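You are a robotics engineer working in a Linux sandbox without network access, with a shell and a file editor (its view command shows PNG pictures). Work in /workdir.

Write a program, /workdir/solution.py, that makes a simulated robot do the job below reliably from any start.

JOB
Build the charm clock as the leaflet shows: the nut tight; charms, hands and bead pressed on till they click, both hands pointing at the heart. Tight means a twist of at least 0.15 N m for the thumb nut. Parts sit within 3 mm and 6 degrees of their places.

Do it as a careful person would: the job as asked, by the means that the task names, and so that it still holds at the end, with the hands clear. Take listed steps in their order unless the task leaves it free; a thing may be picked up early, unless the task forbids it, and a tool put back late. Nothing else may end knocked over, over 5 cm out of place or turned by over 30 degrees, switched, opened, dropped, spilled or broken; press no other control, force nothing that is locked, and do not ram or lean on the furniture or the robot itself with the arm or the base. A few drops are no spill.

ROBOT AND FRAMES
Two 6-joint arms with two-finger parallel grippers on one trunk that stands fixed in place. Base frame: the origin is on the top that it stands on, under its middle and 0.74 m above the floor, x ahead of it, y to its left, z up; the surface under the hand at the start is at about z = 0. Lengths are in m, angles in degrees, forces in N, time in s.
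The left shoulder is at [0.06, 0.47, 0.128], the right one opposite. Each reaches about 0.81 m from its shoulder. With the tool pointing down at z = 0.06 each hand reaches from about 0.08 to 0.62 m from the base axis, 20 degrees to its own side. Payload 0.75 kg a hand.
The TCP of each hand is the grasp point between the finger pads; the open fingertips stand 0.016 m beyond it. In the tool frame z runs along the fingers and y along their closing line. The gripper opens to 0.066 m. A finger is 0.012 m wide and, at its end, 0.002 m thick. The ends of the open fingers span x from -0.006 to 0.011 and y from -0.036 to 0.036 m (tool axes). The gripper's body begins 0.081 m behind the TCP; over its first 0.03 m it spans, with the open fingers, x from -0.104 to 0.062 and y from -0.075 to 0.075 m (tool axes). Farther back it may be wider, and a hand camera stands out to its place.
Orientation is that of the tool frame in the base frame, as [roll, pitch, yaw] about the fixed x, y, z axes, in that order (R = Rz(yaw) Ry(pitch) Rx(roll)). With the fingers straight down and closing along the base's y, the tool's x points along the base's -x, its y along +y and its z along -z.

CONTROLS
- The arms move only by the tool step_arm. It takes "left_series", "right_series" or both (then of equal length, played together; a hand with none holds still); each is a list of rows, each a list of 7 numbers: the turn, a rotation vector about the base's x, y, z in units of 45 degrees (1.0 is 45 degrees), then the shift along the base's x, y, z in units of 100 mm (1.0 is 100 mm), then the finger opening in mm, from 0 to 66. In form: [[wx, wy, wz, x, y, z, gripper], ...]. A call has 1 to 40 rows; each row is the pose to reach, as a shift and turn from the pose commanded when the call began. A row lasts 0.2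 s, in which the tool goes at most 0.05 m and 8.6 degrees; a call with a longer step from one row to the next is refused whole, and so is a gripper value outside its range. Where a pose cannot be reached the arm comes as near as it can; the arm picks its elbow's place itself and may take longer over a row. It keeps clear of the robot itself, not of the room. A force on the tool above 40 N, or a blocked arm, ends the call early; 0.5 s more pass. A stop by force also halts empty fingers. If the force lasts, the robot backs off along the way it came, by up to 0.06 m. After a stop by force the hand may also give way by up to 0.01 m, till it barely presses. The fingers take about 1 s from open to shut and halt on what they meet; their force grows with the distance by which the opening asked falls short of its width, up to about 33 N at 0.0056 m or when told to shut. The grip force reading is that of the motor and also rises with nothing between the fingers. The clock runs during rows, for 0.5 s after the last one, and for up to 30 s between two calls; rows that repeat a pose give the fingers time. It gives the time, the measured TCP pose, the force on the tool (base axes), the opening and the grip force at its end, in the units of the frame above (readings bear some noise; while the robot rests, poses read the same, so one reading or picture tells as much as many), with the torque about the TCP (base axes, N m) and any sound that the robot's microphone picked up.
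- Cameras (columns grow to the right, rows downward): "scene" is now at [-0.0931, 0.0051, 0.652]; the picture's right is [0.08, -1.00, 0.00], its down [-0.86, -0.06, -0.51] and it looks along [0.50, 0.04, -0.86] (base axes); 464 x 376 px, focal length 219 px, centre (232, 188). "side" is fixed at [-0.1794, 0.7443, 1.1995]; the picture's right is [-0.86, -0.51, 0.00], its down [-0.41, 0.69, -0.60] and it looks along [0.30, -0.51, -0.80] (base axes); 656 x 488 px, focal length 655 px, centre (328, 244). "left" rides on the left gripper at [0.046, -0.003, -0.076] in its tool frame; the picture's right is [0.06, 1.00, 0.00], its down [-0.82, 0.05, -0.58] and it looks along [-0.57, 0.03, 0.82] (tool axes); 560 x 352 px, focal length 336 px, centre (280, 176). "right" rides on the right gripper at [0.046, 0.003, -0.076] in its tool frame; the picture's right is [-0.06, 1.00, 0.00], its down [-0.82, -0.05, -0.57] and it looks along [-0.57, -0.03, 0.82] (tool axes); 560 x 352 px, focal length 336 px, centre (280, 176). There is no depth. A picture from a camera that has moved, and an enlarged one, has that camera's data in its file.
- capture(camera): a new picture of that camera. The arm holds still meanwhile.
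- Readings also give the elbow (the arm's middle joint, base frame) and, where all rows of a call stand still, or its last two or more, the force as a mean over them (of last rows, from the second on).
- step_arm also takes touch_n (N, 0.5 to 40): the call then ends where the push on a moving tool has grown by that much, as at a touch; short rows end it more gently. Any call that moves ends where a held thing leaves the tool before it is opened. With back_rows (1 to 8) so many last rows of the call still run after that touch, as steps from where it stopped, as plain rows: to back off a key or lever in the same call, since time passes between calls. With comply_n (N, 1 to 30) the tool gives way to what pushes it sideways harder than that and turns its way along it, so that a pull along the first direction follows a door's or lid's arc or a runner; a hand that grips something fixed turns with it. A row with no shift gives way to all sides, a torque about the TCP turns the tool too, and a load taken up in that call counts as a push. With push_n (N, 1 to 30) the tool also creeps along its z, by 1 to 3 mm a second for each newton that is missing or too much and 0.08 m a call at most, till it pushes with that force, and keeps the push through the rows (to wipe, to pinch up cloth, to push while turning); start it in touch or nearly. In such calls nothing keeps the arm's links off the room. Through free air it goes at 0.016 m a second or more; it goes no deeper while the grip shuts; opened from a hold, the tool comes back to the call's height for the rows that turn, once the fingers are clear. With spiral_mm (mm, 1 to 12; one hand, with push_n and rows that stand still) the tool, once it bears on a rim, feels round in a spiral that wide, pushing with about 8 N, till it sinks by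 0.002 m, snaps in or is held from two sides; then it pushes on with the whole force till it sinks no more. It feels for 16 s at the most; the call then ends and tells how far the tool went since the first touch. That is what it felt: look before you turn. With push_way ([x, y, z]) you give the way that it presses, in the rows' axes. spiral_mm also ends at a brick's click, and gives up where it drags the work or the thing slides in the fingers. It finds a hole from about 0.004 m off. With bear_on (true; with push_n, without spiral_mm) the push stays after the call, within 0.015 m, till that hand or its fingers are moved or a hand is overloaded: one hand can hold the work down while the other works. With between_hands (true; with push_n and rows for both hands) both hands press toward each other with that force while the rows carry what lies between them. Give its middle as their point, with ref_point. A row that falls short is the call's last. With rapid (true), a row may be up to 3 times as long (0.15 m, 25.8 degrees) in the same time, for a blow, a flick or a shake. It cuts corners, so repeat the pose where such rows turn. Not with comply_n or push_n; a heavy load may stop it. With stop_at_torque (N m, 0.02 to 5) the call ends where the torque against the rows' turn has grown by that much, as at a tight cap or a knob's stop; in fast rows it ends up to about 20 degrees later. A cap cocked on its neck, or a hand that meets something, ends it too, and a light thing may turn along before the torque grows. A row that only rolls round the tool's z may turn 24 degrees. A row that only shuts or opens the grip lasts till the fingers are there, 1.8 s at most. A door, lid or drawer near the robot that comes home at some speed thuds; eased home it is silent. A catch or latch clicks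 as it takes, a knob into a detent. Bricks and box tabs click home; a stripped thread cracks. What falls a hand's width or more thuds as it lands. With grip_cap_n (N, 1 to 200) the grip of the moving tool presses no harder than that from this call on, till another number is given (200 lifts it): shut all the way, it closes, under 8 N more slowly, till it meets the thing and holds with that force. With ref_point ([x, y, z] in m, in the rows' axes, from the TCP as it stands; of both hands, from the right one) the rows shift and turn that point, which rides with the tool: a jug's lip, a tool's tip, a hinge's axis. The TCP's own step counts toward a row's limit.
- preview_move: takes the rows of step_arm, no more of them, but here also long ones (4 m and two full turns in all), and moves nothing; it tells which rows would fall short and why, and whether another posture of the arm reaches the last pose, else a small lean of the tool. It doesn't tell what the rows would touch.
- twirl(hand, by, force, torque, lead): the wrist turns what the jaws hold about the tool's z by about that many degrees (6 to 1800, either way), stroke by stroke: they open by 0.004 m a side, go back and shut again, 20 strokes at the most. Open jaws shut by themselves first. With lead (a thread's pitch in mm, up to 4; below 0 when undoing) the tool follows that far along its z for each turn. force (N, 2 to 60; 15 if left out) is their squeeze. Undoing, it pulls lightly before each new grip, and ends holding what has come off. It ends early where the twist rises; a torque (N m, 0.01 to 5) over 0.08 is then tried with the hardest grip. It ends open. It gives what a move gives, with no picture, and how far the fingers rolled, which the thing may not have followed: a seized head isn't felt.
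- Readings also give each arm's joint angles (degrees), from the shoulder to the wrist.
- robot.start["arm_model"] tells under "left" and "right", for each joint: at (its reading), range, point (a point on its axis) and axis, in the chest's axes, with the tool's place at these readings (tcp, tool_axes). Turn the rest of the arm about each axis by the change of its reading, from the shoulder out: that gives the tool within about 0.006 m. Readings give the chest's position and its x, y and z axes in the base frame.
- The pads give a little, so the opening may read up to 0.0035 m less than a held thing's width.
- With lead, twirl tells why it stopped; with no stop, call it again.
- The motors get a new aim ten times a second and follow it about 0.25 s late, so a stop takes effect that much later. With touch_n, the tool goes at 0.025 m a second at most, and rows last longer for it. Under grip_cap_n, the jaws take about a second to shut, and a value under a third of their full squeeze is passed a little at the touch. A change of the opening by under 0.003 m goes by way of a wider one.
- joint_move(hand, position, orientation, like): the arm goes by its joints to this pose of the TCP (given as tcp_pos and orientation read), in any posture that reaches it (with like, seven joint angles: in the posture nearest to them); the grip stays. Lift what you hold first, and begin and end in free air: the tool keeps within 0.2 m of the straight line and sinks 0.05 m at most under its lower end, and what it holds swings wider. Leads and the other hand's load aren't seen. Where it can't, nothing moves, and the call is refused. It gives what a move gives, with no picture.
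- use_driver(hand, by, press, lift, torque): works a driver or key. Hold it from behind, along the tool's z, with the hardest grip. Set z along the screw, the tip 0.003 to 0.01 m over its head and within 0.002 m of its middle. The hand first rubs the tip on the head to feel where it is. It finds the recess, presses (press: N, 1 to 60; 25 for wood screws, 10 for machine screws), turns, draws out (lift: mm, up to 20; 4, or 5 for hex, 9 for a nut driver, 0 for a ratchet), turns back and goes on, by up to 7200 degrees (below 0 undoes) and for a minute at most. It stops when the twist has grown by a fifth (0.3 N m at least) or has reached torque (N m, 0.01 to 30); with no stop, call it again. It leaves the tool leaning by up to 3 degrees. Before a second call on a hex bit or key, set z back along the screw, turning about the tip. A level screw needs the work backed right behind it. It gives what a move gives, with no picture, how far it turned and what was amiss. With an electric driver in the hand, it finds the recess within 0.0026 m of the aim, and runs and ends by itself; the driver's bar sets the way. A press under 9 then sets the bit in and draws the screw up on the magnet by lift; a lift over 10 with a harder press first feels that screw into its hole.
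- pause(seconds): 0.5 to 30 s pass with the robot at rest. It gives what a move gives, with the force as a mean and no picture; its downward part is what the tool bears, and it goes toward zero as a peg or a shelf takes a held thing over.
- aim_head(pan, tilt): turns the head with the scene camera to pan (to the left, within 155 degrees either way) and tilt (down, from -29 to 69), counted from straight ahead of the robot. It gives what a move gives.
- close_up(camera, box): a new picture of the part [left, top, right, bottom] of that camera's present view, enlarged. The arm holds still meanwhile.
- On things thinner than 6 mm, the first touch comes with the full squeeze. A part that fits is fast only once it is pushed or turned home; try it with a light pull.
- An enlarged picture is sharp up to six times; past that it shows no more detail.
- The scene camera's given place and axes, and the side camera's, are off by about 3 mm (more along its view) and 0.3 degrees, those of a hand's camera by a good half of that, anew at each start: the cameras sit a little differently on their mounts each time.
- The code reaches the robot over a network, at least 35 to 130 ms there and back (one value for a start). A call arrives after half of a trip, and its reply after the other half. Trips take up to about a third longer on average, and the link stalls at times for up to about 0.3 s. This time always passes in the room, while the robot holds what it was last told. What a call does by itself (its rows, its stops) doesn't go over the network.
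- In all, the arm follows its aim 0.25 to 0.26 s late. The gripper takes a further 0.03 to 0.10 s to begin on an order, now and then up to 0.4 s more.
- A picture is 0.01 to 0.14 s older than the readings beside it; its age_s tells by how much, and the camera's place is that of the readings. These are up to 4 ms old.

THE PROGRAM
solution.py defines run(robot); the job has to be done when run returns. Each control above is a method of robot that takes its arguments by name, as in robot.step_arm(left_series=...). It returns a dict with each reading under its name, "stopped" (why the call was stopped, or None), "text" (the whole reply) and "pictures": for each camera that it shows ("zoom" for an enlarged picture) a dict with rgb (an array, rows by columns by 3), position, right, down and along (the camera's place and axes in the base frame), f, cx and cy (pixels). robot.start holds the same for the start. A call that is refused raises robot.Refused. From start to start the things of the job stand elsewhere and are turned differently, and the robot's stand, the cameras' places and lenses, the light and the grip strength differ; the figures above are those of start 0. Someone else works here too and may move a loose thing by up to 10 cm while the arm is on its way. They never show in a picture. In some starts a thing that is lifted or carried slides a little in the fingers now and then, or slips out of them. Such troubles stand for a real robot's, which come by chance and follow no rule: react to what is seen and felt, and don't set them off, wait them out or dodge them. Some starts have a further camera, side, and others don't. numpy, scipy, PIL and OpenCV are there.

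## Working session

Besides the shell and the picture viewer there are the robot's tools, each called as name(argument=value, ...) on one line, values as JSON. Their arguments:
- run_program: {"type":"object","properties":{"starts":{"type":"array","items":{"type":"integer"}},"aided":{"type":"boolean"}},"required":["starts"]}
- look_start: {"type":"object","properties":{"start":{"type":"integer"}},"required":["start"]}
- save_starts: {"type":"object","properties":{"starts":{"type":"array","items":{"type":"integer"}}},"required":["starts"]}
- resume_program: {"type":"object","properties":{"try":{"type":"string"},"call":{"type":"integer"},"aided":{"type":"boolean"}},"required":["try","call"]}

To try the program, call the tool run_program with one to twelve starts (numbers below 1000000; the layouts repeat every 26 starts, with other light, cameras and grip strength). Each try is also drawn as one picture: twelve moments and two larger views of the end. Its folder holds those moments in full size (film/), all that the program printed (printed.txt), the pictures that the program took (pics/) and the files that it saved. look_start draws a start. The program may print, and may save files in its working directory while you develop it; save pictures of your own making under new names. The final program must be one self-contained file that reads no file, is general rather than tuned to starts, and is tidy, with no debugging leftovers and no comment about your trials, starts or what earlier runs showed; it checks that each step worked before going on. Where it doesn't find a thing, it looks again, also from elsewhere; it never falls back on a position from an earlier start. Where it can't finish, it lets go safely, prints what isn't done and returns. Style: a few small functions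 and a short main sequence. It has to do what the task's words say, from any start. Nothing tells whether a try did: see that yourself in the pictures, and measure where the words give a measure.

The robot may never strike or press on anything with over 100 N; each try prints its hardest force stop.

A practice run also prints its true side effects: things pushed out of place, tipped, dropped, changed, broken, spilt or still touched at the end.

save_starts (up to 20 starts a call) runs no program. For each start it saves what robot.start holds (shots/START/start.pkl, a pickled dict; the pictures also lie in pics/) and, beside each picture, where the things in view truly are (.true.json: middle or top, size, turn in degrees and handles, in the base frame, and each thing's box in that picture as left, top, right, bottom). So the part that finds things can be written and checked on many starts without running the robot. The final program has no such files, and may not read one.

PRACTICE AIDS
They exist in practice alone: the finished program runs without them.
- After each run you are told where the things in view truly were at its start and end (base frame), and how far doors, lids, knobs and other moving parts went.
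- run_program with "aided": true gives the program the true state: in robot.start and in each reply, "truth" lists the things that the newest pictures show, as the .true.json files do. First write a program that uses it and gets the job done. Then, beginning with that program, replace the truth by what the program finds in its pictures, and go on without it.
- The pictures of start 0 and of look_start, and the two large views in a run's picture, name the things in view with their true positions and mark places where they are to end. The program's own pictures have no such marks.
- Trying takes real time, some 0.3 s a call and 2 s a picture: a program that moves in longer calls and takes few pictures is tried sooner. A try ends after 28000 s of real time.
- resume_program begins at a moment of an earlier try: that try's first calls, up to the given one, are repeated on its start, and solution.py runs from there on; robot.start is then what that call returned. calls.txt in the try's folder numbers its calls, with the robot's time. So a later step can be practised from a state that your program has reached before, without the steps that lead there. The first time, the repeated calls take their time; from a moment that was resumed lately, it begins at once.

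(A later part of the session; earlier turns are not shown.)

View /workdir/m.png

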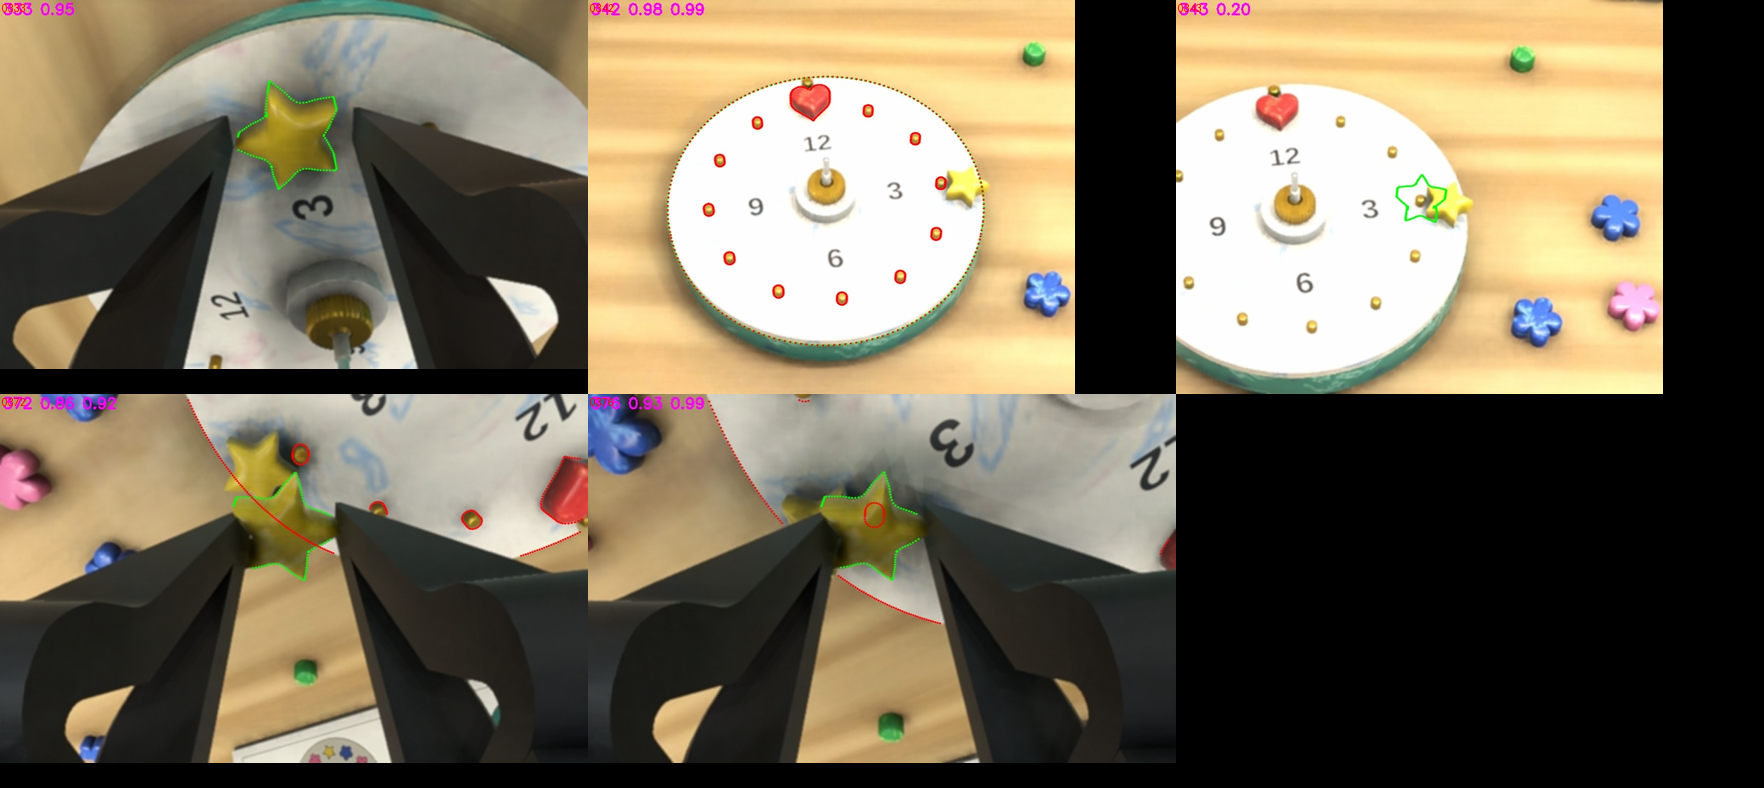

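```bash
cd /workdir && wc -l src/*.py && cat src/g_bench.py
```

```text
   96 src/a_geometry.py
  116 src/b_models.py
  207 src/c_vision.py
  228 src/d_finding.py
  239 src/e_robot.py
  137 src/f_planning.py
  190 src/g_bench.py
  468 src/h_steps.py
  126 src/i_main.py
 1807 total
# ---------------------------------------------------------------- what is known about the table

@dataclass(eq=False)
class Step:
    name: str
    kind: str
    place: np.ndarray


# The leaflet's steps in their order: each part and its place on the clock.
CHARMS = [("heart", 12), ("star", 3), ("star", 6), ("star", 9),
          *(("blue flower", hour) for hour in (1, 4, 7, 10)), *(("pink flower", hour) for hour in (2, 5, 8, 11))]
STEPS = [*(Step(kind, kind, level(0, 0, z * MM)) for kind, z in (("dial", 24), ("nut", 40))),
         *(Step(f"{kind} at {hour}", kind, hour_place(hour, 30 * MM)) for kind, hour in CHARMS),
         *(Step(kind, kind, level(0, 0, z * MM)) for kind, z in (("hour hand", 49), ("minute hand", 58), ("bead", 67)))]
TILES = [(0.47, 0.45), (0.47, 0.0), (0.47, -0.45), (0.14, 0.34), (0.14, 0.0), (0.14, -0.34)]


class Bench:
    """The robot's arms and head, the clock with the steps done so far, and the loose parts."""

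    def __init__(self, robot):
        self.link = Link(robot)
        self.head, self.arms = Head(self.link), [Arm(self.link, side) for side in ("right", "left")]
        self.clock, self.leaflet, self.clutter, self.dial_origin = None, None, None, None
        self.done, self.nut_started, self.strokes = [], False, 0
        self.loose, self.tumbled, self.doubted, self.trued = {}, set(), collections.Counter(), set()

    @property
    def left_to_do(self):
        return [step for step in STEPS if step not in self.done]

    @property
    def behind_leaflet(self):
        """What the leaflet hides; its own pictures of the parts don't count."""
        return [] if self.leaflet is None else [(LEAFLET, self.leaflet)]

    def clock_model(self):
        fitted = [solid.at(step.place) for step in self.done for solid in MODELS[step.kind]]
        return [SHELL, NOTCH_PIN, *SPINDLE, *fitted]

    def obstacles(self, but=None):
        found = [[*self.clock[:2, 3], radius * MM, top * MM] for radius, top in ((100, 26), (18, 40), (8, 76))]
        found += [[*(self.clock @ hour_place(hour, 0))[:2, 3], 3 * MM, 33 * MM] for hour in range(12)]
        things = [(step.kind, self.clock @ step.place) for step in self.done[1:]]
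        things += [(kind, T) for kind, poses in self.loose.items() for T in poses if T is not but]
        return np.array(found + [post for kind, T in things for post in posts(kind, T)])

    def nearest_arm(self, T):
        return min(self.arms, key=lambda arm: arm.distance(T))

    def route(self, arm, goal):
        """The way up, across and down to goal, clear of the clock, the leaflet and the robot's own body."""
        start, ends = arm.tool, []
        overhang = 0.13 if min(tilt_of(start), tilt_of(goal)) < 143.5 else arm.overhang
        line = np.linspace(start[:2, 3], goal[:2, 3], 30)
        passing = 0 if self.clock is None else norm(line - self.clock[:2, 3], axis=1).min() - overhang
        height = 0.2 * overhang + (0.11 if passing < 0.055 else 0.078 if passing < 0.14 or not arm.load else 0.06)
        for T in (start, goal):
            over = arm.above(T, max(height - T[2, 3], 0))
            out = nudged(over, (over[:3, 3] - arm.shoulder) * [1, 1, 0] * max(0.22 / arm.distance(over) - 1, 0))
            x = max(out[0, 3], 0.15)
            if self.leaflet is not None:
                x = min(x, out[0, 3] - carry(inv(self.leaflet), out[:3, 3])[0] - 0.06 - overhang)
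            stops = [T, over, out, nudged(out, (x - out[0, 3], 0, 0))]
            ends.append([stop for last, stop in zip(stops, stops[1:]) if norm(gap(stop, last)[0]) > 5 * MM])
        return [*ends[0], *ends[1][::-1], goal]

    def travel(self, arm, goal, opening=None):
        if not arm.move(*self.route(arm, goal), opening=opening, step=0.025 if arm.load else 0.04):
            lost = arm.load and arm.width < 8 * MM
            raise Trouble(f"the {arm.load.kind} slipped out" if lost else "the arm was stopped")

    def park(self, *arms):
        for arm in arms or self.arms:
            if norm(gap(arm.home, arm.tool)[0]) > 0.04:
                self.travel(arm, arm.home)

    def hover(self, arm, point, height, aside=0):
        """Takes the hand camera as nearly over that point as the arm reaches, facing outward or aside."""
        heading = bearing(point[:2] - arm.shoulder[:2]) + aside
        toward = point[:2] - polar(0.05, heading) - arm.shoulder[:2]
        point = arm.shoulder[:2] + polar(np.clip(norm(toward), 0.2, 0.54), bearing(toward))
        self.travel(arm, pose(pointing(heading, 0 if aside else 10), (*point, height)), opening=0.066)
        return arm.look()

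    def use(self, arm):
        """Clears the way for that arm; before its first work it learns its lean from the clock."""
        self.park(*(other for other in self.arms if other is not arm))
        if arm.side not in self.trued and self.done:
            self.see_clock(arm, self.hover(arm, self.clock[:3, 3], 0.16), 0.03)
            self.trued.add(arm.side)

    def see_clock(self, arm, view, reach):
        """Fits the clock in a hand camera's view. Since it stands level, any slant is the arm's lean."""
        T, share = match_clock(view, self.clock_model(), self.clock, reach)
        if share < 0.7:
            T, share = match_clock(view, self.clock_model(), self.clock, 0.03)
        if share < 0.6 or tilt_of(T) > 10 or abs(T[2, 3]) > 0.025:
            raise Trouble("the clock is not where it was")
        before = arm.tool
        arm.lean = arm.lean + turn([0, 0, -arm.azimuth(before)]) @ righting(T)
        self.clock = arm.tool @ inv(before) @ T

    def follow_clock(self, view):
        """Small corrections from close by, where the fingers hide most of the pegs."""
        T, share = fit(view, self.clock_model(), self.clock, 0.002, [0.002, 0.002, 0.001, 0.1, 0.1, 0.2])
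        if share > 0.6:
            self.clock = level(*T[:3, 3], yaw_of(T))

    def find_big(self, kind, z=0.0):
        """The case or the dial, by the head camera. Until the dial is seated, it may lean steeply on something."""
        leans = [(0, 0, 0), *((*polar(24, a), 0) for a in range(0, 360, 30) if not self.done)]
        fitted = [solid.at(inv(STEPS[0].place) @ step.place) for step in self.done[2:] for solid in MODELS[step.kind]]
        for pan in (0, 30, -30):
            whole = self.head.aim(pan)
            whole.blockers = self.behind_leaflet
            for patch in round_patches(whole, kind, z, 3):
                view = self.head.look(patch[:3, 3], 0.31)
                T, share = find_case(view, patch) if kind == "case" else best_of(
                    find_dial(view, nudged(patch, degrees=lean), fitted) for lean in leans)
                if share > 0.7:
                    return T
        raise Trouble(f"the {kind} was not found")

    def find_clock(self):
        self.park()
        if self.leaflet is None:
            self.leaflet = find_leaflet(self.head.aim())
        T = self.find_big("dial", 0.024) if self.done else self.find_big("case")
        self.clock, self.loose = level(*T[:2, 3], 0 if self.done else T[2, 3], yaw_of(T)), {}

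    def table_views(self):
        """Ever more pictures in which a loose part may show, each with the height at which it would lie."""
        clock = [(solid, self.clock) for solid in self.clock_model()] + self.behind_leaflet
        on_clock = [pair for pair in clock if pair[0].middle[2] > 0.031]
        for pan in (0, 35, -35):
            self.head.aim(pan)
            views = [self.head.look(turn([0, 0, pan]) @ (x, y, 0), 0.37 + 0.38 * x, clock) for x, y in TILES]
            self.clutter = self.clutter if pan else find_clutter(views)
            yield [(view, 0.0) for view in views]
            if not pan:
                yield [(self.head.look(self.clock[:3, 3], 0.26, on_clock), 0.03)]
        for arm in self.arms:
            for x, y in ((0.25, 0.3), (0.45, 0.3), (0.45, 0.05), (0.22, 0.05)):
                view = self.hover(arm, np.array([x, y * np.sign(arm.shoulder[1])]), 0.2)
                view.blockers += clock
                yield [(view, 0.0)]
            self.park(arm)

    def survey(self, needed):
        """Looks for all the loose parts, and goes on looking until there is one of the needed kind."""
        self.park()
        not_loose = [arm.load.kind for arm in self.arms if arm.load] + (["nut"] if self.nut_started else [])
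        wanted = collections.Counter(step.kind for step in self.left_to_do) - collections.Counter(not_loose)
        self.loose = {kind: [] for kind in wanted}
        for views in self.table_views():
            missing = [kind for kind in wanted if len(self.loose[kind]) < wanted[kind]]
            found = [(score, kind, T) for kind in missing for view, z in views
                     for T, score in spot(view, kind, z, kind in self.tumbled)]
            for score, kind, T in sorted(found, key=lambda f: -f[0]):
                taken = any(norm(T[:2, 3] - other[:2, 3]) < 0.014 for poses in self.loose.values() for other in poses)
                if taken or len(self.loose[kind]) == wanted[kind]:
                    continue
                if len(views) > 1 and (score < 0.66 or "hand" in kind):
                    T, score = recognise(self.head.look(T[:3, 3], 0.2), kind, T, kind in self.tumbled)
                if score > 0.6:
                    self.loose[kind].append(T)
            if needed is None or self.loose[needed]:
                return
        raise Trouble(f"no loose {needed} was found")

    def crowding(self, points, radius):
        """How badly things on the table reach into that radius round these points."""
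        return 3 * (max(0, radius - self.clutter.query(points[:, :2])[0].min(initial=1)) / (5 * MM)) ** 2

    def free_spots(self, kind, arms, near):
        """Places on the table, beginning with the bare ones where these arms work with ease."""
        radius, obstacles = max(0.04, OVERHANG.get(kind, 0) + 0.005), self.obstacles()

        def cost(T):
            taken = room(T[None, :3, 3], obstacles + [0, 0, 0, 1], self.leaflet) < radius + 0.01
            taken |= norm(T[:2, 3] - self.clock[:2, 3]) < 0.165
            reach = sum(max(0, abs(arm.distance(T) - 0.4) - 0.1) ** 2 for arm in arms) / 0.06 ** 2
            return self.crowding(T[None, :3, 3], radius) + HOPELESS * taken + reach + 3 * norm(T[:2, 3] - near[:2, 3])

        grid = [level(x, y) for x in np.arange(0.15, 0.46, 0.025) for y in np.arange(-0.4, 0.41, 0.025)]
        return sorted(grid, key=cost)
```

```bash
cd /workdir && cat src/h_steps.py src/i_main.py
```

```text
# ---------------------------------------------------------------- taking and putting

def sight(view, kind, near, reach):
    """The pose of a part that lies still within reach of where it is expected."""
    model, period = MODELS[kind], LOOKS[kind][3]
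    if kind == "dial":
        T, _ = best_of(slide(view, model, nudged(near, degrees=a * UP), reach) for a in (-6, -3, 0, 3, 6))
        T, share = fit(view, model, T, 0.005, [0.02, 0.02, 0.02, 5, 5, 5])
    else:
        yaws = range(0, period if period and reach > 0.01 and tilt_of(near) < 45 else 1, 12)
        slack = [0.01, 0.01, 0.003, 1, 1, 10 if period or 45 < tilt_of(near) < 135 else 0.01]
        starts = best_few((slide(view, model, near @ level(0, 0, 0, wrap(a, period or 1)), reach) for a in yaws), 3)
        starts = [pose(S[:3, :3], view.on_level(view.project(S[:3, 3]), near[2, 3])) for S in starts]
        T, share = best_of(fit(view, model, S, 0.003, slack) for S in starts)
        share *= resemblance(view, kind, T, strict=False) > (0.5 if reach > 0.01 else 0.25)
    if share < 0.55 and kind == "nut" and view.mend_glare():
        return sight(view, kind, near, reach)
    if share < 0.55:
        raise Trouble(f"the {kind} is not where it was")
    return T


def get_around(arm, plan, T):
    """Lowers the open fingers around the part at T, by the camera and by their touch on the table. Gives its pose."""
    over = arm.above(T @ plan.grip, 0.015 if tilt_of(T) < 45 else 0.02)
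    arm.settle(over, within=2 * MM, above=5 * MM, below=8 * MM, tries=2)
    floor = None
    for attempt in range(6):
        view = arm.look()
        T = sight(view, plan.kind, T, 0.005)
        tips = min(carry(arm.tool, finger.rings[1])[:, 2].min() for finger in fingers(arm.width))
        foot = lowest(plan.kind, T)[2]
        if arm.push > 4.5 and 0 < tips - foot < 12 * MM and plan.kind != "dial":
            floor = tips
        if floor is not None:
            ray = middle(plan.kind, T) - view.pose[:3, 3]
            T = nudged(T, ray / ray[2] * (floor - foot))
        shift, turned = gap(T @ plan.grip, arm.tool)
        front, side, _ = np.abs(shift * [1, 1, 0] @ arm.tool[:3, :3]) / MM
        in_place = front < 1.5 + attempt / 4 and side < 2 and -shift[2] / MM < 1.5 + attempt / 2
        if in_place and norm(turned) < 4 and arm.push < 8:
            return T
        if arm.push > 4.5:
            arm.rise(0.018)
        arm.settle(T @ plan.grip)
    raise Trouble(f"the fingers did not get around the {plan.kind}")


def viewpoint(arm, grasp):
    """The pose from which the hand camera shows a part before it is gripped."""
    return nudged(arm.above(grasp, 0.036), 0.006 * grasp[:3, 0] * [1, 1, 0] * (arm.distance(grasp) > 0.15))


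def pick_up(bench, plan):
    """Takes the part as planned; or, if it lies turned another way, notes that and leaves it. Tells which."""
    arm, kind, grasp = plan.arm, plan.kind, plan.part @ plan.grip
    bench.use(arm)
    bench.travel(arm, viewpoint(arm, grasp), opening=plan.width + 14 * MM)
    T = sight(arm.look(), kind, plan.part, 0.025)
    if norm(gap(T, plan.part)[1]) > 15:
        plan.part[:] = moved_like(plan.part, T)
        return False
    T = get_around(arm, plan, T)
    held = inv(arm.tool) @ T
    arm.grip(0)
    if not -5 * MM < arm.width - plan.width < 2 * MM:
        raise Trouble(f"the {kind} is not between the fingers")
    arm.load = plan
    arm.held = arm.taken = nudged(held, (0, inv(plan.grip)[1, 3] - held[1, 3], 0))
    bench.loose[kind] = [T for T in bench.loose[kind] if T is not plan.part]
    return True


def see_held(arm, whole):
    """Finds where the part now sits between the fingers. The small bead takes an enlarged picture."""
    kind, taken = arm.load.kind, arm.tool @ arm.taken
    if arm.width < 8 * MM:
        raise Trouble(f"the {kind} slipped out")
    model, spin = MODELS[kind], bool(LOOKS[kind][3])
    view = arm.look(middle(kind, taken), 3) if kind == "bead" else whole
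    found = [fit(view, model, arm.tool @ arm.held, 0.0015, [0.002, 0.002, 0.0005, 0.7, 0.7, 0.01 + 5 * spin], taken)]
    if found[0][1] < 0.7:
        pads = arm.tool @ PADS
        starts = [slide(view, model, pads @ pose(turn([0, pivot, 0])) @ inv(pads) @ taken @ level(0, 0, 0, yaw), 0.006)
                  for pivot in range(-80, 81, 20) for yaw in (0, -18, 18, 36, -36)[:1 + 4 * spin]]
        found += [fit(view, model, T, 0.002, [0.003, 0.003, 0.003, 8, 8, 0.01 + 8 * spin]) for T in best_few(starts, 5)]
        slid = slide(view, model, taken, 0.006)[0]
        found += [fit(view, model, slid, 0.002, [0.003, 0.003, 0.001, 0.7, 0.7, 0.01 + 8 * spin])]
    T, share = max(found, key=lambda f: f[1] - min(tilt_of(inv(taken) @ f[0]) / 50, 0.25))
    if share > 0.5:
        arm.held = inv(arm.tool) @ T
    if share <= 0.5 or norm(gap(T, taken)[1]) > 15:
        raise Trouble(f"the {kind} has turned between the fingers")
    whole.blockers += [(solid, T) for solid in model]
    whole.mask = None


def lower(arm, T, force):
    """Lowers the held part toward T until it clicks or bears with that force."""
    for _ in range(25):
        shift, _ = gap(arm.holding_at(T), arm.tool)
        step = np.r_[shift[:2] * 0.6 * (arm.push < 6), -3.5 * MM]
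        if not arm.move(nudged(arm.tool, step)) or arm.push > force or shift[2] > 4 * MM:
            return


def above_seat(bench, arm, place):
    return gap(arm.tool @ arm.held, bench.clock @ place)[0][2]


def line_up(bench, arm, place):
    """Takes the held part to just above the tip of its peg or of the spindle."""
    tip = 6 * MM if norm(place[:2, 3]) > 0.01 else 74 * MM - place[2, 3]
    bench.travel(arm, arm.holding_at(bench.clock @ place, max(tip + 0.03, 0.05)))
    view, clicks = arm.look(), bench.link.clicks
    see_held(arm, view)
    bench.see_clock(arm, view, 0.012)
    for _ in range(4):
        arm.settle(arm.holding_at(bench.clock @ place, tip + 5 * MM), above=3 * MM, below=4 * MM)
        if bench.link.clicks != clicks:
            return
        view = arm.look()
        see_held(arm, view)
        bench.follow_clock(view)
        shift, turned = gap(bench.clock @ place, arm.tool @ arm.held)
        if -shift[2] < tip + 11 * MM and norm(shift[:2]) < 1.8 * MM and norm(turned) < 3:
            return


def toppled(kind, T):
    """Where a part comes to lie that is let go at T."""
    pivot = level(*lowest(kind, T))
    return T if tilt_of(T) > 80 else pivot @ pose(turn(righting(T))) @ inv(pivot) @ T


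def swing_down(kind, T, tool):
    """The tool's way that lowers the hub of a hand which stands on its tip at T; the hub turns between the pads."""
    if "hand" not in kind or not 45 < tilt_of(T) < 80:
        return []
    tip, pads = lowest(kind, T), tool @ PADS
    swings = np.outer(np.linspace(0, tilt_of(T) - 10, 5)[1:], T[:3, 1])
    lever = pads[:3, 3] - tip
    return [nudged(pads, turn(-swing) @ lever - lever, 0.55 * swing) @ inv(PADS) for swing in swings]


def set_down(bench, arm, T):
    kind = arm.load.kind
    bench.travel(arm, arm.holding_at(T, 0.02))
    lower(arm, T, 5)
    T = moved_like(T, arm.tool @ arm.held)
    arm.move(*swing_down(kind, T, T @ inv(arm.held)), step=0.01)
    bench.loose.setdefault(kind, []).append(toppled(kind, T))
    arm.let_go(14 * MM)


def reachable(bench, arm, T, room):
    """Whether the arm gets down to T, with that much room toward the robot's own body."""
    body = min((arm.shoulder, np.zeros(3)), key=lambda point: norm(point[:2] - T[:2, 3]))
    inward = (body - T[:3, 3]) * [1, 1, 0]
    return arm.can_reach(*bench.route(arm, viewpoint(arm, T)), nudged(T, room * (inward / norm(inward) - 0.5 * UP)))


def all_plans(bench, kind, parts, goal):
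    obstacles = bench.obstacles()
    return ranked(plan for part in parts for arm in bench.arms
                  for plan in plans(arm, kind, part, goal, obstacles, bench.leaflet))


def first_feasible(bench, candidates, room):
    known = {}
    for plan in candidates:
        arm, ends = plan.arm, (plan.part @ plan.grip, plan.goal @ level(0, 0, 0, plan.spin) @ plan.grip)
        keys = [(arm.side, *T.round(4).flat) for T in ends]
        for key, T in zip(keys, ends):
            if key not in known and all(known.get(other, True) for other in keys):
                bench.park(*(other for other in bench.arms if other is not arm))
                known[key] = reachable(bench, arm, T, room)
        if all(known.get(key) for key in keys):
            return plan


def relay_plan(bench, kind, goal, room):
    """The first leg of a way by a free spot, where the part is gripped anew. Its cost is that of both legs."""
    part = min(bench.loose[kind], key=lambda T: norm(T[:2, 3] - goal[:2, 3]))
    spot, candidates = bench.free_spots(kind, [bench.nearest_arm(T) for T in (part, goal)], goal)[0], []
    for yaw in range(0, LOOKS[kind][3] or 1, 45):
        stop = spot @ level(0, 0, 0, yaw)
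        for onward in all_plans(bench, kind, [stop], goal)[:1]:
            candidates += [replace(plan, cost=plan.cost + onward.cost + DETOUR)
                           for plan in all_plans(bench, kind, [part], stop)]
    return first_feasible(bench, sorted(candidates, key=lambda plan: plan.cost), room)


def best_plan(bench, kind, goal):
    for room in (10 * MM, 2 * MM):
        found = [first_feasible(bench, all_plans(bench, kind, bench.loose[kind], goal), room)]
        if kind != "dial" and (found[0] is None or found[0].cost > 2 * DETOUR):
            found.append(relay_plan(bench, kind, goal, room))
        if any(found):
            return min(filter(None, found), key=lambda plan: plan.cost)
    raise Trouble(f"the {kind} is out of reach")


def inspect(bench, kind, part):
    """Looks closely, from two sides, how a part lies."""
    arm, place, sightings = bench.nearest_arm(part), place_of(kind, part), []
    bench.use(arm)
    for aside in np.array([1, -1]) * (45 if arm.distance(part) > 0.25 else 135):
        view = bench.hover(arm, place[:3, 3], place[2, 3] + 0.055, aside)
        near = [P for P in round_patches(view, kind, place[2, 3], 5) if norm(gap(P, place)[0]) < 0.03]
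        T, _ = max((how_it_lies(kind, (view, P)) for P in [place, *near[:2]]),
                   key=lambda f: f[1] - 5 * norm(middle(kind, f[0])[:2] - place[:2, 3]))
        sightings.append((view if "hand" in kind else arm.look(middle(kind, T), 2.5), place_of(kind, T)))
    T, score = how_it_lies(kind, *sightings)
    if score < 0.5:
        raise Trouble(f"the {kind} is not where it was")
    if kind == "nut" and T[:3, 2] @ part[:3, 2] < -0.3:
        T = T @ NUT_OVER
    return nudged(T, (place[2, 3] - lowest(kind, T)[2]) * UP)


def tipping_plans(bench, arm, kind, part):
    """Ways of taking a tumbled part to a free spot: tipped there toward upright, or else laid to suit that."""
    pitch = 90 if tilt_of(part) < 135 else ON_HEAD[kind]
    tilt, tipped = (-25, 25) if pitch == 90 else (-38, 68 if "hand" in kind else 92)
    edges = [edge for edge in EDGES[kind] if pitch > 90 or part[2, :2] @ polar(1, edge) < -0.98]
    edges = [0] if pitch > 90 and "hand" in kind else edges
    obstacles, points = bench.obstacles(but=part), gripper_points(0.04)

    def cost(T):
        body = carry(T, points[points[:, 2] < -0.04])
        low = body[body[:, 2] < 0.04]
        sagging = bool(len(low)) * abs(np.cos(np.radians(arm.roll(T))))
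        return awkwardness(arm, T, points, obstacles, bench.leaflet) + bench.crowding(low, 0.018) + sagging

    ways = [(0, edge, tumbled_grip(kind, pitch, edge, 0, tilt), tipped) for edge in edges]
    ways += [(3 * DETOUR, edge, tumbled_grip(kind, pitch, edge, heading, slant), pitch)
             for edge in edges for heading in (0, 180) for slant in (0, 20, -20)]
    ways = [(extra + cost(part @ grip), edge, grip, then) for extra, edge, grip, then in ways]
    spots = bench.free_spots(kind, [arm], part)[:30:2]
    for taking, edge, grip, then in sorted(ways, key=lambda way: way[0])[:4]:
        for place in (spot @ level(0, 0, 0, yaw) for spot in spots for yaw in ALL_ROUND if taking < HOPELESS):
            goal = lying(kind, place, then, edge)
            onward = (then == pitch) * cost(goal @ tumbled_grip(kind, pitch, edge, 0, tilt))
            onward += sum(cost(T) for T in swing_down(kind, goal, goal @ grip)[-1:])
            turning = abs(arm.roll(goal @ grip) - arm.roll(part @ grip)) / 200
            yield Plan(taking + cost(goal @ grip) + onward + turning, arm, kind, part, goal, grip, 0)


def set_upright(bench, kind, part):
    """Tips a part that lies on its head onto its edge, and one on its edge onto its foot."""
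    for _ in range(7):
        part[:] = inspect(bench, kind, part)
        if tilt_of(part) < 45:
            part[:] = level(*part[:3, 3], yaw_of(part))
            return
        candidates = ranked(plan for arm in bench.arms for plan in tipping_plans(bench, arm, kind, part))
        plan = first_feasible(bench, candidates, 5 * MM)
        if plan is None:
            raise Trouble(f"the tumbled {kind} is out of reach")
        if pick_up(bench, plan):
            set_down(bench, plan.arm, plan.goal)
            part = bench.loose[kind][-1]
    raise Trouble(f"the {kind} could not be set upright")


def fetch(bench, kind, goal):
    """Picks up a part of that kind, with a grip that also suits its goal. Gives the arm."""
    if not bench.loose.get(kind):
        bench.survey(kind)
    if kind in bench.tumbled:
        for part in list(bench.loose[kind]):
            set_upright(bench, kind, part)
        bench.tumbled.remove(kind)
    for _ in range(5):
        plan = best_plan(bench, kind, goal)
        if pick_up(bench, plan):
            if plan.goal is goal:
                return plan.arm
            set_down(bench, plan.arm, plan.goal @ level(0, 0, 0, plan.spin))
    raise Trouble(f"no good grip on the {kind} was found")


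# ---------------------------------------------------------------- the steps

def watch_dial(bench, arm):
    """Finds where the dial sits between the fingers, by the head camera."""
    body = prism("", box(-104, 66, -78, 78), [(-200, 1), (-60, 1)], spacing=50)
    T = arm.tool @ arm.held
    view = bench.head.look(T[:3, 3], 0.3, [(solid, arm.tool) for solid in (body, *fingers(arm.width))])
    arm.held = inv(arm.tool) @ sight(view, "dial", T, 0.015)


def steer_dial(bench, arm, seat, height, within):
    """Corrects the dial until it hangs that high over its seat, or bears on the spindle."""
    for _ in range(4):
        watch_dial(bench, arm)
        shift, turned = gap(seat, arm.tool @ arm.held)
        if arm.push > 10 or norm(shift[:2]) < within and norm(turned) < 0.8 and -shift[2] < height + 4 * MM:
            return
        arm.settle(arm.holding_at(seat, height), within=0.7 * MM, above=2 * MM, slant=0.5)


def pin_shows(bench, dial):
    """Whether the case's pin stands in the dial's notch."""
    pin, *beside = (carry(dial, np.c_[polar(np.arange(93, 98) * MM, a), np.full(5, 7 * MM)]) for a in (0, 6, -6))
    view = bench.head.look(pin[2], 0.1)
    return min(contrast(view, "brass", pin, side).mean() for side in beside) > 0.2


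def seat_dial(bench, step):
    bench.loose = {"dial": [bench.find_big("dial", 0.004)]}
    seat = bench.clock @ step.place
    if bench.dial_origin is None:
        bench.dial_origin = bench.loose["dial"][0]
    arm = fetch(bench, "dial", seat)
    bench.travel(arm, arm.holding_at(seat, 0.075))
    for height, within in ((0.057, 3 * MM), (0.056, 1.0 * MM), (0.014, 1.5 * MM)):
        arm.unload()
        steer_dial(bench, arm, seat, height, within)
    lower(arm, seat, 10)
    if above_seat(bench, arm, step.place) > 15 * MM:
        arm.feel_in()
    if above_seat(bench, arm, step.place) > 15 * MM:
        raise Trouble("the dial did not go down the spindle")
    arm.unload()
    nearest = bench.nearest_arm(seat)
    if nearest.distance(seat) > 0.56:
        toward = (nearest.shoulder - seat[:3, 3]) * [1, 1, 0] / nearest.distance(seat)
        arm.move(nudged(arm.tool, toward * min(nearest.distance(seat) - 0.55, 0.04)), step=0.008)
    arm.let_go()
    bench.park()
    dial = bench.find_big("dial", 0.024)
    bench.clock = level(*dial[:2, 3], 0, yaw_of(dial))
    if not pin_shows(bench, dial):
        raise Trouble("the notch missed the pin")


def start_nut(bench, step):
    tumbled, arm = "nut" in bench.tumbled, fetch(bench, "nut", bench.clock @ step.place)
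    place = step.place @ level(0, 0, 0, arm.load.spin)
    line_up(bench, arm, place)
    lower(arm, bench.clock @ place, 7)
    if above_seat(bench, arm, place) > 7 * MM:
        arm.feel_in()
    if above_seat(bench, arm, place) > 14 * MM:
        raise Trouble("the nut did not go down the spindle")
    if tumbled and above_seat(bench, arm, place) < 1.5 * MM:
        arm.held, arm.load.part = arm.held @ NUT_OVER, arm.load.part @ NUT_OVER
        raise Trouble("the nut met no thread and has to be turned over")
    arm.let_go()
    bench.nut_started = True


def round_nut(bench, arm):
    """Sets the open fingers round the nut, on its axis and clear of the dial's boss, with the wrist wound back."""
    low, high = 42.5 * MM, max(51.5 - bench.strokes, 47) * MM
    arm.twirl(arm.roll(arm.tool) - 162)
    for attempt in range(8):
        bench.see_clock(arm, arm.look(), 0.01)
        goal = pose(pointing(arm.azimuth(arm.tool) + 162), carry(bench.clock, (high + 15.6 * MM) * UP)) @ level(-MM, 0)
        shift, turned = gap(goal, arm.tool)
        if norm(shift[:2]) < (2 + attempt / 5) * MM and 0 < shift[2] < high - low and norm(turned[:2]) < 1.5:
            return
        arm.settle(nudged(goal, -2 * MM * UP), within=1.5 * MM, above=2 * MM, below=high - low - 2 * MM, slant=1.0)
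    raise Trouble("the fingers did not get round the nut")


def bear_down(arm):
    """Presses the clock to the table, so that it does not turn along. Tells how far the command sank."""
    for depth in (6, 9, 12, 15):
        arm.move(nudged(arm.tool, -(6 if depth == 6 else 3) * MM * UP))
        if arm.push > 9:
            break
    return depth * MM


def stroke(arm):
    """Turns the gripped nut as far as the wrist goes or the nut lets it, and opens. Tells the twist that it took."""
    depth, twist = bear_down(arm), 0.0
    if not arm.twirl(324, stop_at_torque=0.1):
        depth = bear_down(arm)
        for _ in range(5):
            if twist < 0.32 and arm.roll(arm.tool) > -166:
                arm.twirl(5)
                twist = max(twist, arm.twist)
    arm.move(nudged(arm.tool, 6 * MM * UP))
    arm.move(nudged(arm.tool, (depth - 3 * MM) * UP), opening=0.046)
    return twist


def fasten_nut(bench, step):
    """Runs the nut down its thread, stroke by stroke, until the twist is well over 0.15 N m."""
    if not bench.nut_started:
        start_nut(bench, step)
    arm = min(bench.arms, key=lambda arm: max(arm.distance(bench.clock), 0.53) + 0.001 * (arm.tool[2, 3] > 0.2))
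    bench.use(arm)
    above = nudged(bench.clock @ pose(pointing(0)), 0.095 * UP)
    bench.travel(arm, pose(pointing(arm.azimuth(above) + arm.roll(arm.tool)), above[:3, 3]), opening=0.046)
    for _ in range(12):
        round_nut(bench, arm)
        arm.grip(0)
        bench.strokes += 1
        if not 0.018 < arm.width < 0.026:
            raise Trouble("the nut is not between the fingers")
        if stroke(arm) >= 0.24:
            return arm.rise(0.04)
    raise Trouble("the nut did not get tight")


def twist_off(arm, plan, T, way):
    """Grips the part that has clicked on at T, and twists it that way round until it comes loose."""
    T = get_around(arm, plan, T)
    arm.grip(0)
    for _ in range(6):
        if not arm.move(nudged(T, 2 * MM * UP, 9 * way * UP) @ inv(T) @ arm.tool):
            arm.load = plan
            arm.held = arm.taken = inv(plan.grip)
            return


def check_aim(bench, arm, plan, place, aim):
    """Looks how a part is turned that was let go at about that aim from its place. If askew, it is taken off again."""
    model, view = MODELS[plan.kind], arm.look()
    view.blockers += [(solid, bench.clock @ place @ level(0, 0, 0, aim)) for solid in model]
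    bench.see_clock(arm, view, 0.008)
    view, seat = arm.look(), bench.clock @ place
    T, _ = best_of(slide(view, model, seat @ level(0, 0, 0, aim + a), 0.001) for a in range(-20, 21, 4))
    T, share = fit(view, model, T, 0.002, [0.001, 0.001, 0.0002, 0.1, 0.1, 5])
    off = yaw_of(inv(seat) @ T)
    if abs(off) > 5 and share > 0.6:
        twist_off(arm, plan, T, -np.sign(off))
        raise Trouble(f"the {plan.kind} was {off:.0f} degrees askew")


def press_home(bench, arm, place, clicked):
    """Sets the held part on its peg and presses until it has clicked, feeling for the hole if need be."""
    for width in (3, 4, 5):
        if not clicked():
            arm.unload()
            line_up(bench, arm, place)
        if not clicked():
            lower(arm, bench.clock @ place, 7)
        if not clicked():
            arm.feel_in(width)
        if not clicked():
            lower(arm, bench.clock @ place, 14)


def press_fit(bench, step):
    """Presses a charm, a hand or the bead on until it clicks."""
    clicked = bench.link.listen()
    arm = fetch(bench, step.kind, bench.clock @ step.place)
    plan, place = arm.load, step.place @ level(0, 0, 0, arm.load.spin)
    press_home(bench, arm, place, clicked)
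    if not clicked():
        raise Trouble(f"the {step.name} did not click")
    if arm.push < 7:
        arm.move(nudged(arm.tool, -3.5 * MM * UP))
    aim = yaw_of(inv(bench.clock @ place) @ arm.tool @ arm.held)
    spare = room(carry(arm.tool, gripper_points(arm.width)), bench.obstacles(), bench.leaflet)
    arm.let_go(np.clip(2 * spare - 6 * MM, 7 * MM, 14 * MM))
    if not clicked():
        raise Trouble(f"the {step.name} popped off again")
    if step.kind != "bead":
        check_aim(bench, arm, plan, place, aim)


# ---------------------------------------------------------------- the whole job

def likeness_in_place(bench):
    """How well each part that was pressed on shows in its place, by the head camera."""
    view, scores = bench.head.look(bench.clock[:3, 3] + 0.03 * UP, 0.24), {}
    for step in bench.done[2:]:
        view.blockers = [(solid, bench.clock @ other.place) for other in bench.done
                         if other.place[2, 3] > step.place[2, 3] for solid in MODELS[other.kind]]
        view.mask = None
        scores[step] = resemblance(view, step.kind, slide(view, MODELS[step.kind], bench.clock @ step.place, 0.002)[0])
    return scores


def recount(bench, last):
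    """Brings the steps done into line with the clicks and pops that were heard.

    A part that popped is missing from its place or else lies loose on it, most likely near the last step's.
    """
    popped = len(bench.done[2:]) - bench.link.clicks
    if popped < 0:
        bench.done += bench.left_to_do[:1]
    if popped > 0:
        scores = likeness_in_place(bench)
        suspects = sorted(scores, key=lambda step: (scores[step] > 0.45, bench.doubted[step], step is last,
                                                    norm(gap(step.place, last.place)[0])))
        bench.doubted.update(suspects[:popped])
        bench.done = [step for step in bench.done if step not in suspects[:popped]]


def look_in_place(bench, step):
    """Notes whether the step's part already lies on its peg or on the spindle."""
    place = bench.clock @ step.place
    view = bench.head.look(place[:3, 3], 0.14)
    if step.kind == "nut":
        T = slide(view, MODELS["nut"], nudged(place, 4 * MM * UP), 0.004)[0]
        bench.nut_started = resemblance(view, "nut", T, strict=False) > 0.5
    elif step.kind != "dial":
        T, score = identify(view, step.kind, place)
        if score > 0.55:
            bench.loose[step.kind] = [level(*place[:3, 3], yaw_of(T))]


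def put_aside(bench, arm):
    """Lays the held part on a bare place."""
    if arm.load.kind == "dial":
        return set_down(bench, arm, bench.dial_origin)
    bench.survey(None)
    spot = bench.free_spots(arm.load.kind, [arm], arm.load.part)[0]
    stance = inv(place_of(arm.load.kind, arm.load.part)) @ arm.load.part
    set_down(bench, arm, min((spot @ level(0, 0, 0, yaw) @ stance for yaw in ALL_ROUND),
                             key=lambda T: strain(arm, arm.holding_at(T)) + abs(arm.roll(arm.holding_at(T))) / 300))


def uncover_case(bench):
    """Takes a dial that lies unseated on the case back to where it first lay."""
    bench.park()
    dial = bench.find_big("dial", 0.025)
    if norm(gap(dial, bench.clock)[0][:2]) < 0.195:
        bench.loose = {"dial": [dial]}
        put_aside(bench, fetch(bench, "dial", bench.dial_origin))


def take_stock(bench, last):
    """Frees the hands, finds the clock anew and sees how far the job has got."""
    for arm in bench.arms:
        arm.unload()
        if not arm.opening and (arm.load is None or arm.width < 8 * MM):
            arm.let_go()
    if not bench.done and bench.dial_origin is not None and not any(arm.load for arm in bench.arms):
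        uncover_case(bench)
    bench.find_clock()
    recount(bench, last)
    for arm in bench.arms:
        if arm.load:
            put_aside(bench, arm)
    bench.park()
    if bench.left_to_do:
        look_in_place(bench, bench.left_to_do[0])


def build(bench):
    """Works through the leaflet; after a trouble it takes stock and tries again."""
    tries, unsure, step = collections.Counter(), True, STEPS[0]
    while (bench.left_to_do or unsure) and tries[step] < 10:
        try:
            if unsure:
                take_stock(bench, step)
                unsure = False
                continue
            step = bench.left_to_do[0]
            {"dial": seat_dial, "nut": fasten_nut}.get(step.kind, press_fit)(bench, step)
            bench.done.append(step)
            unsure = step.kind in ("nut", "bead") or len(bench.done[2:]) > bench.link.clicks
        except FAILURES as trouble:
            print(f"{step.name}: {trouble}")
            bench.tumbled |= {step.kind} & EDGES.keys()
            for arm in bench.arms:
                arm.mishaps.append(arm.tool)
            unsure = True
        tries[step] += 1


def withdraw(bench):
    """Puts back what is still in the fingers and takes the hands clear."""
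    for arm in bench.arms:
        with contextlib.suppress(*FAILURES):
            if arm.load:
                set_down(bench, arm, arm.load.part)
        with contextlib.suppress(*FAILURES):
            if not arm.opening:
                arm.let_go()
            bench.park(arm)


def run(robot):
    bench = Bench(robot)
    with contextlib.suppress(*FAILURES):
        bench.park()
        for arm in bench.arms:
            arm.find_fingers()
    build(bench)
    withdraw(bench)
    left = [step.name for step in bench.left_to_do]
    print("Not done: " + ", ".join(left) if left else "The clock is built.")
```

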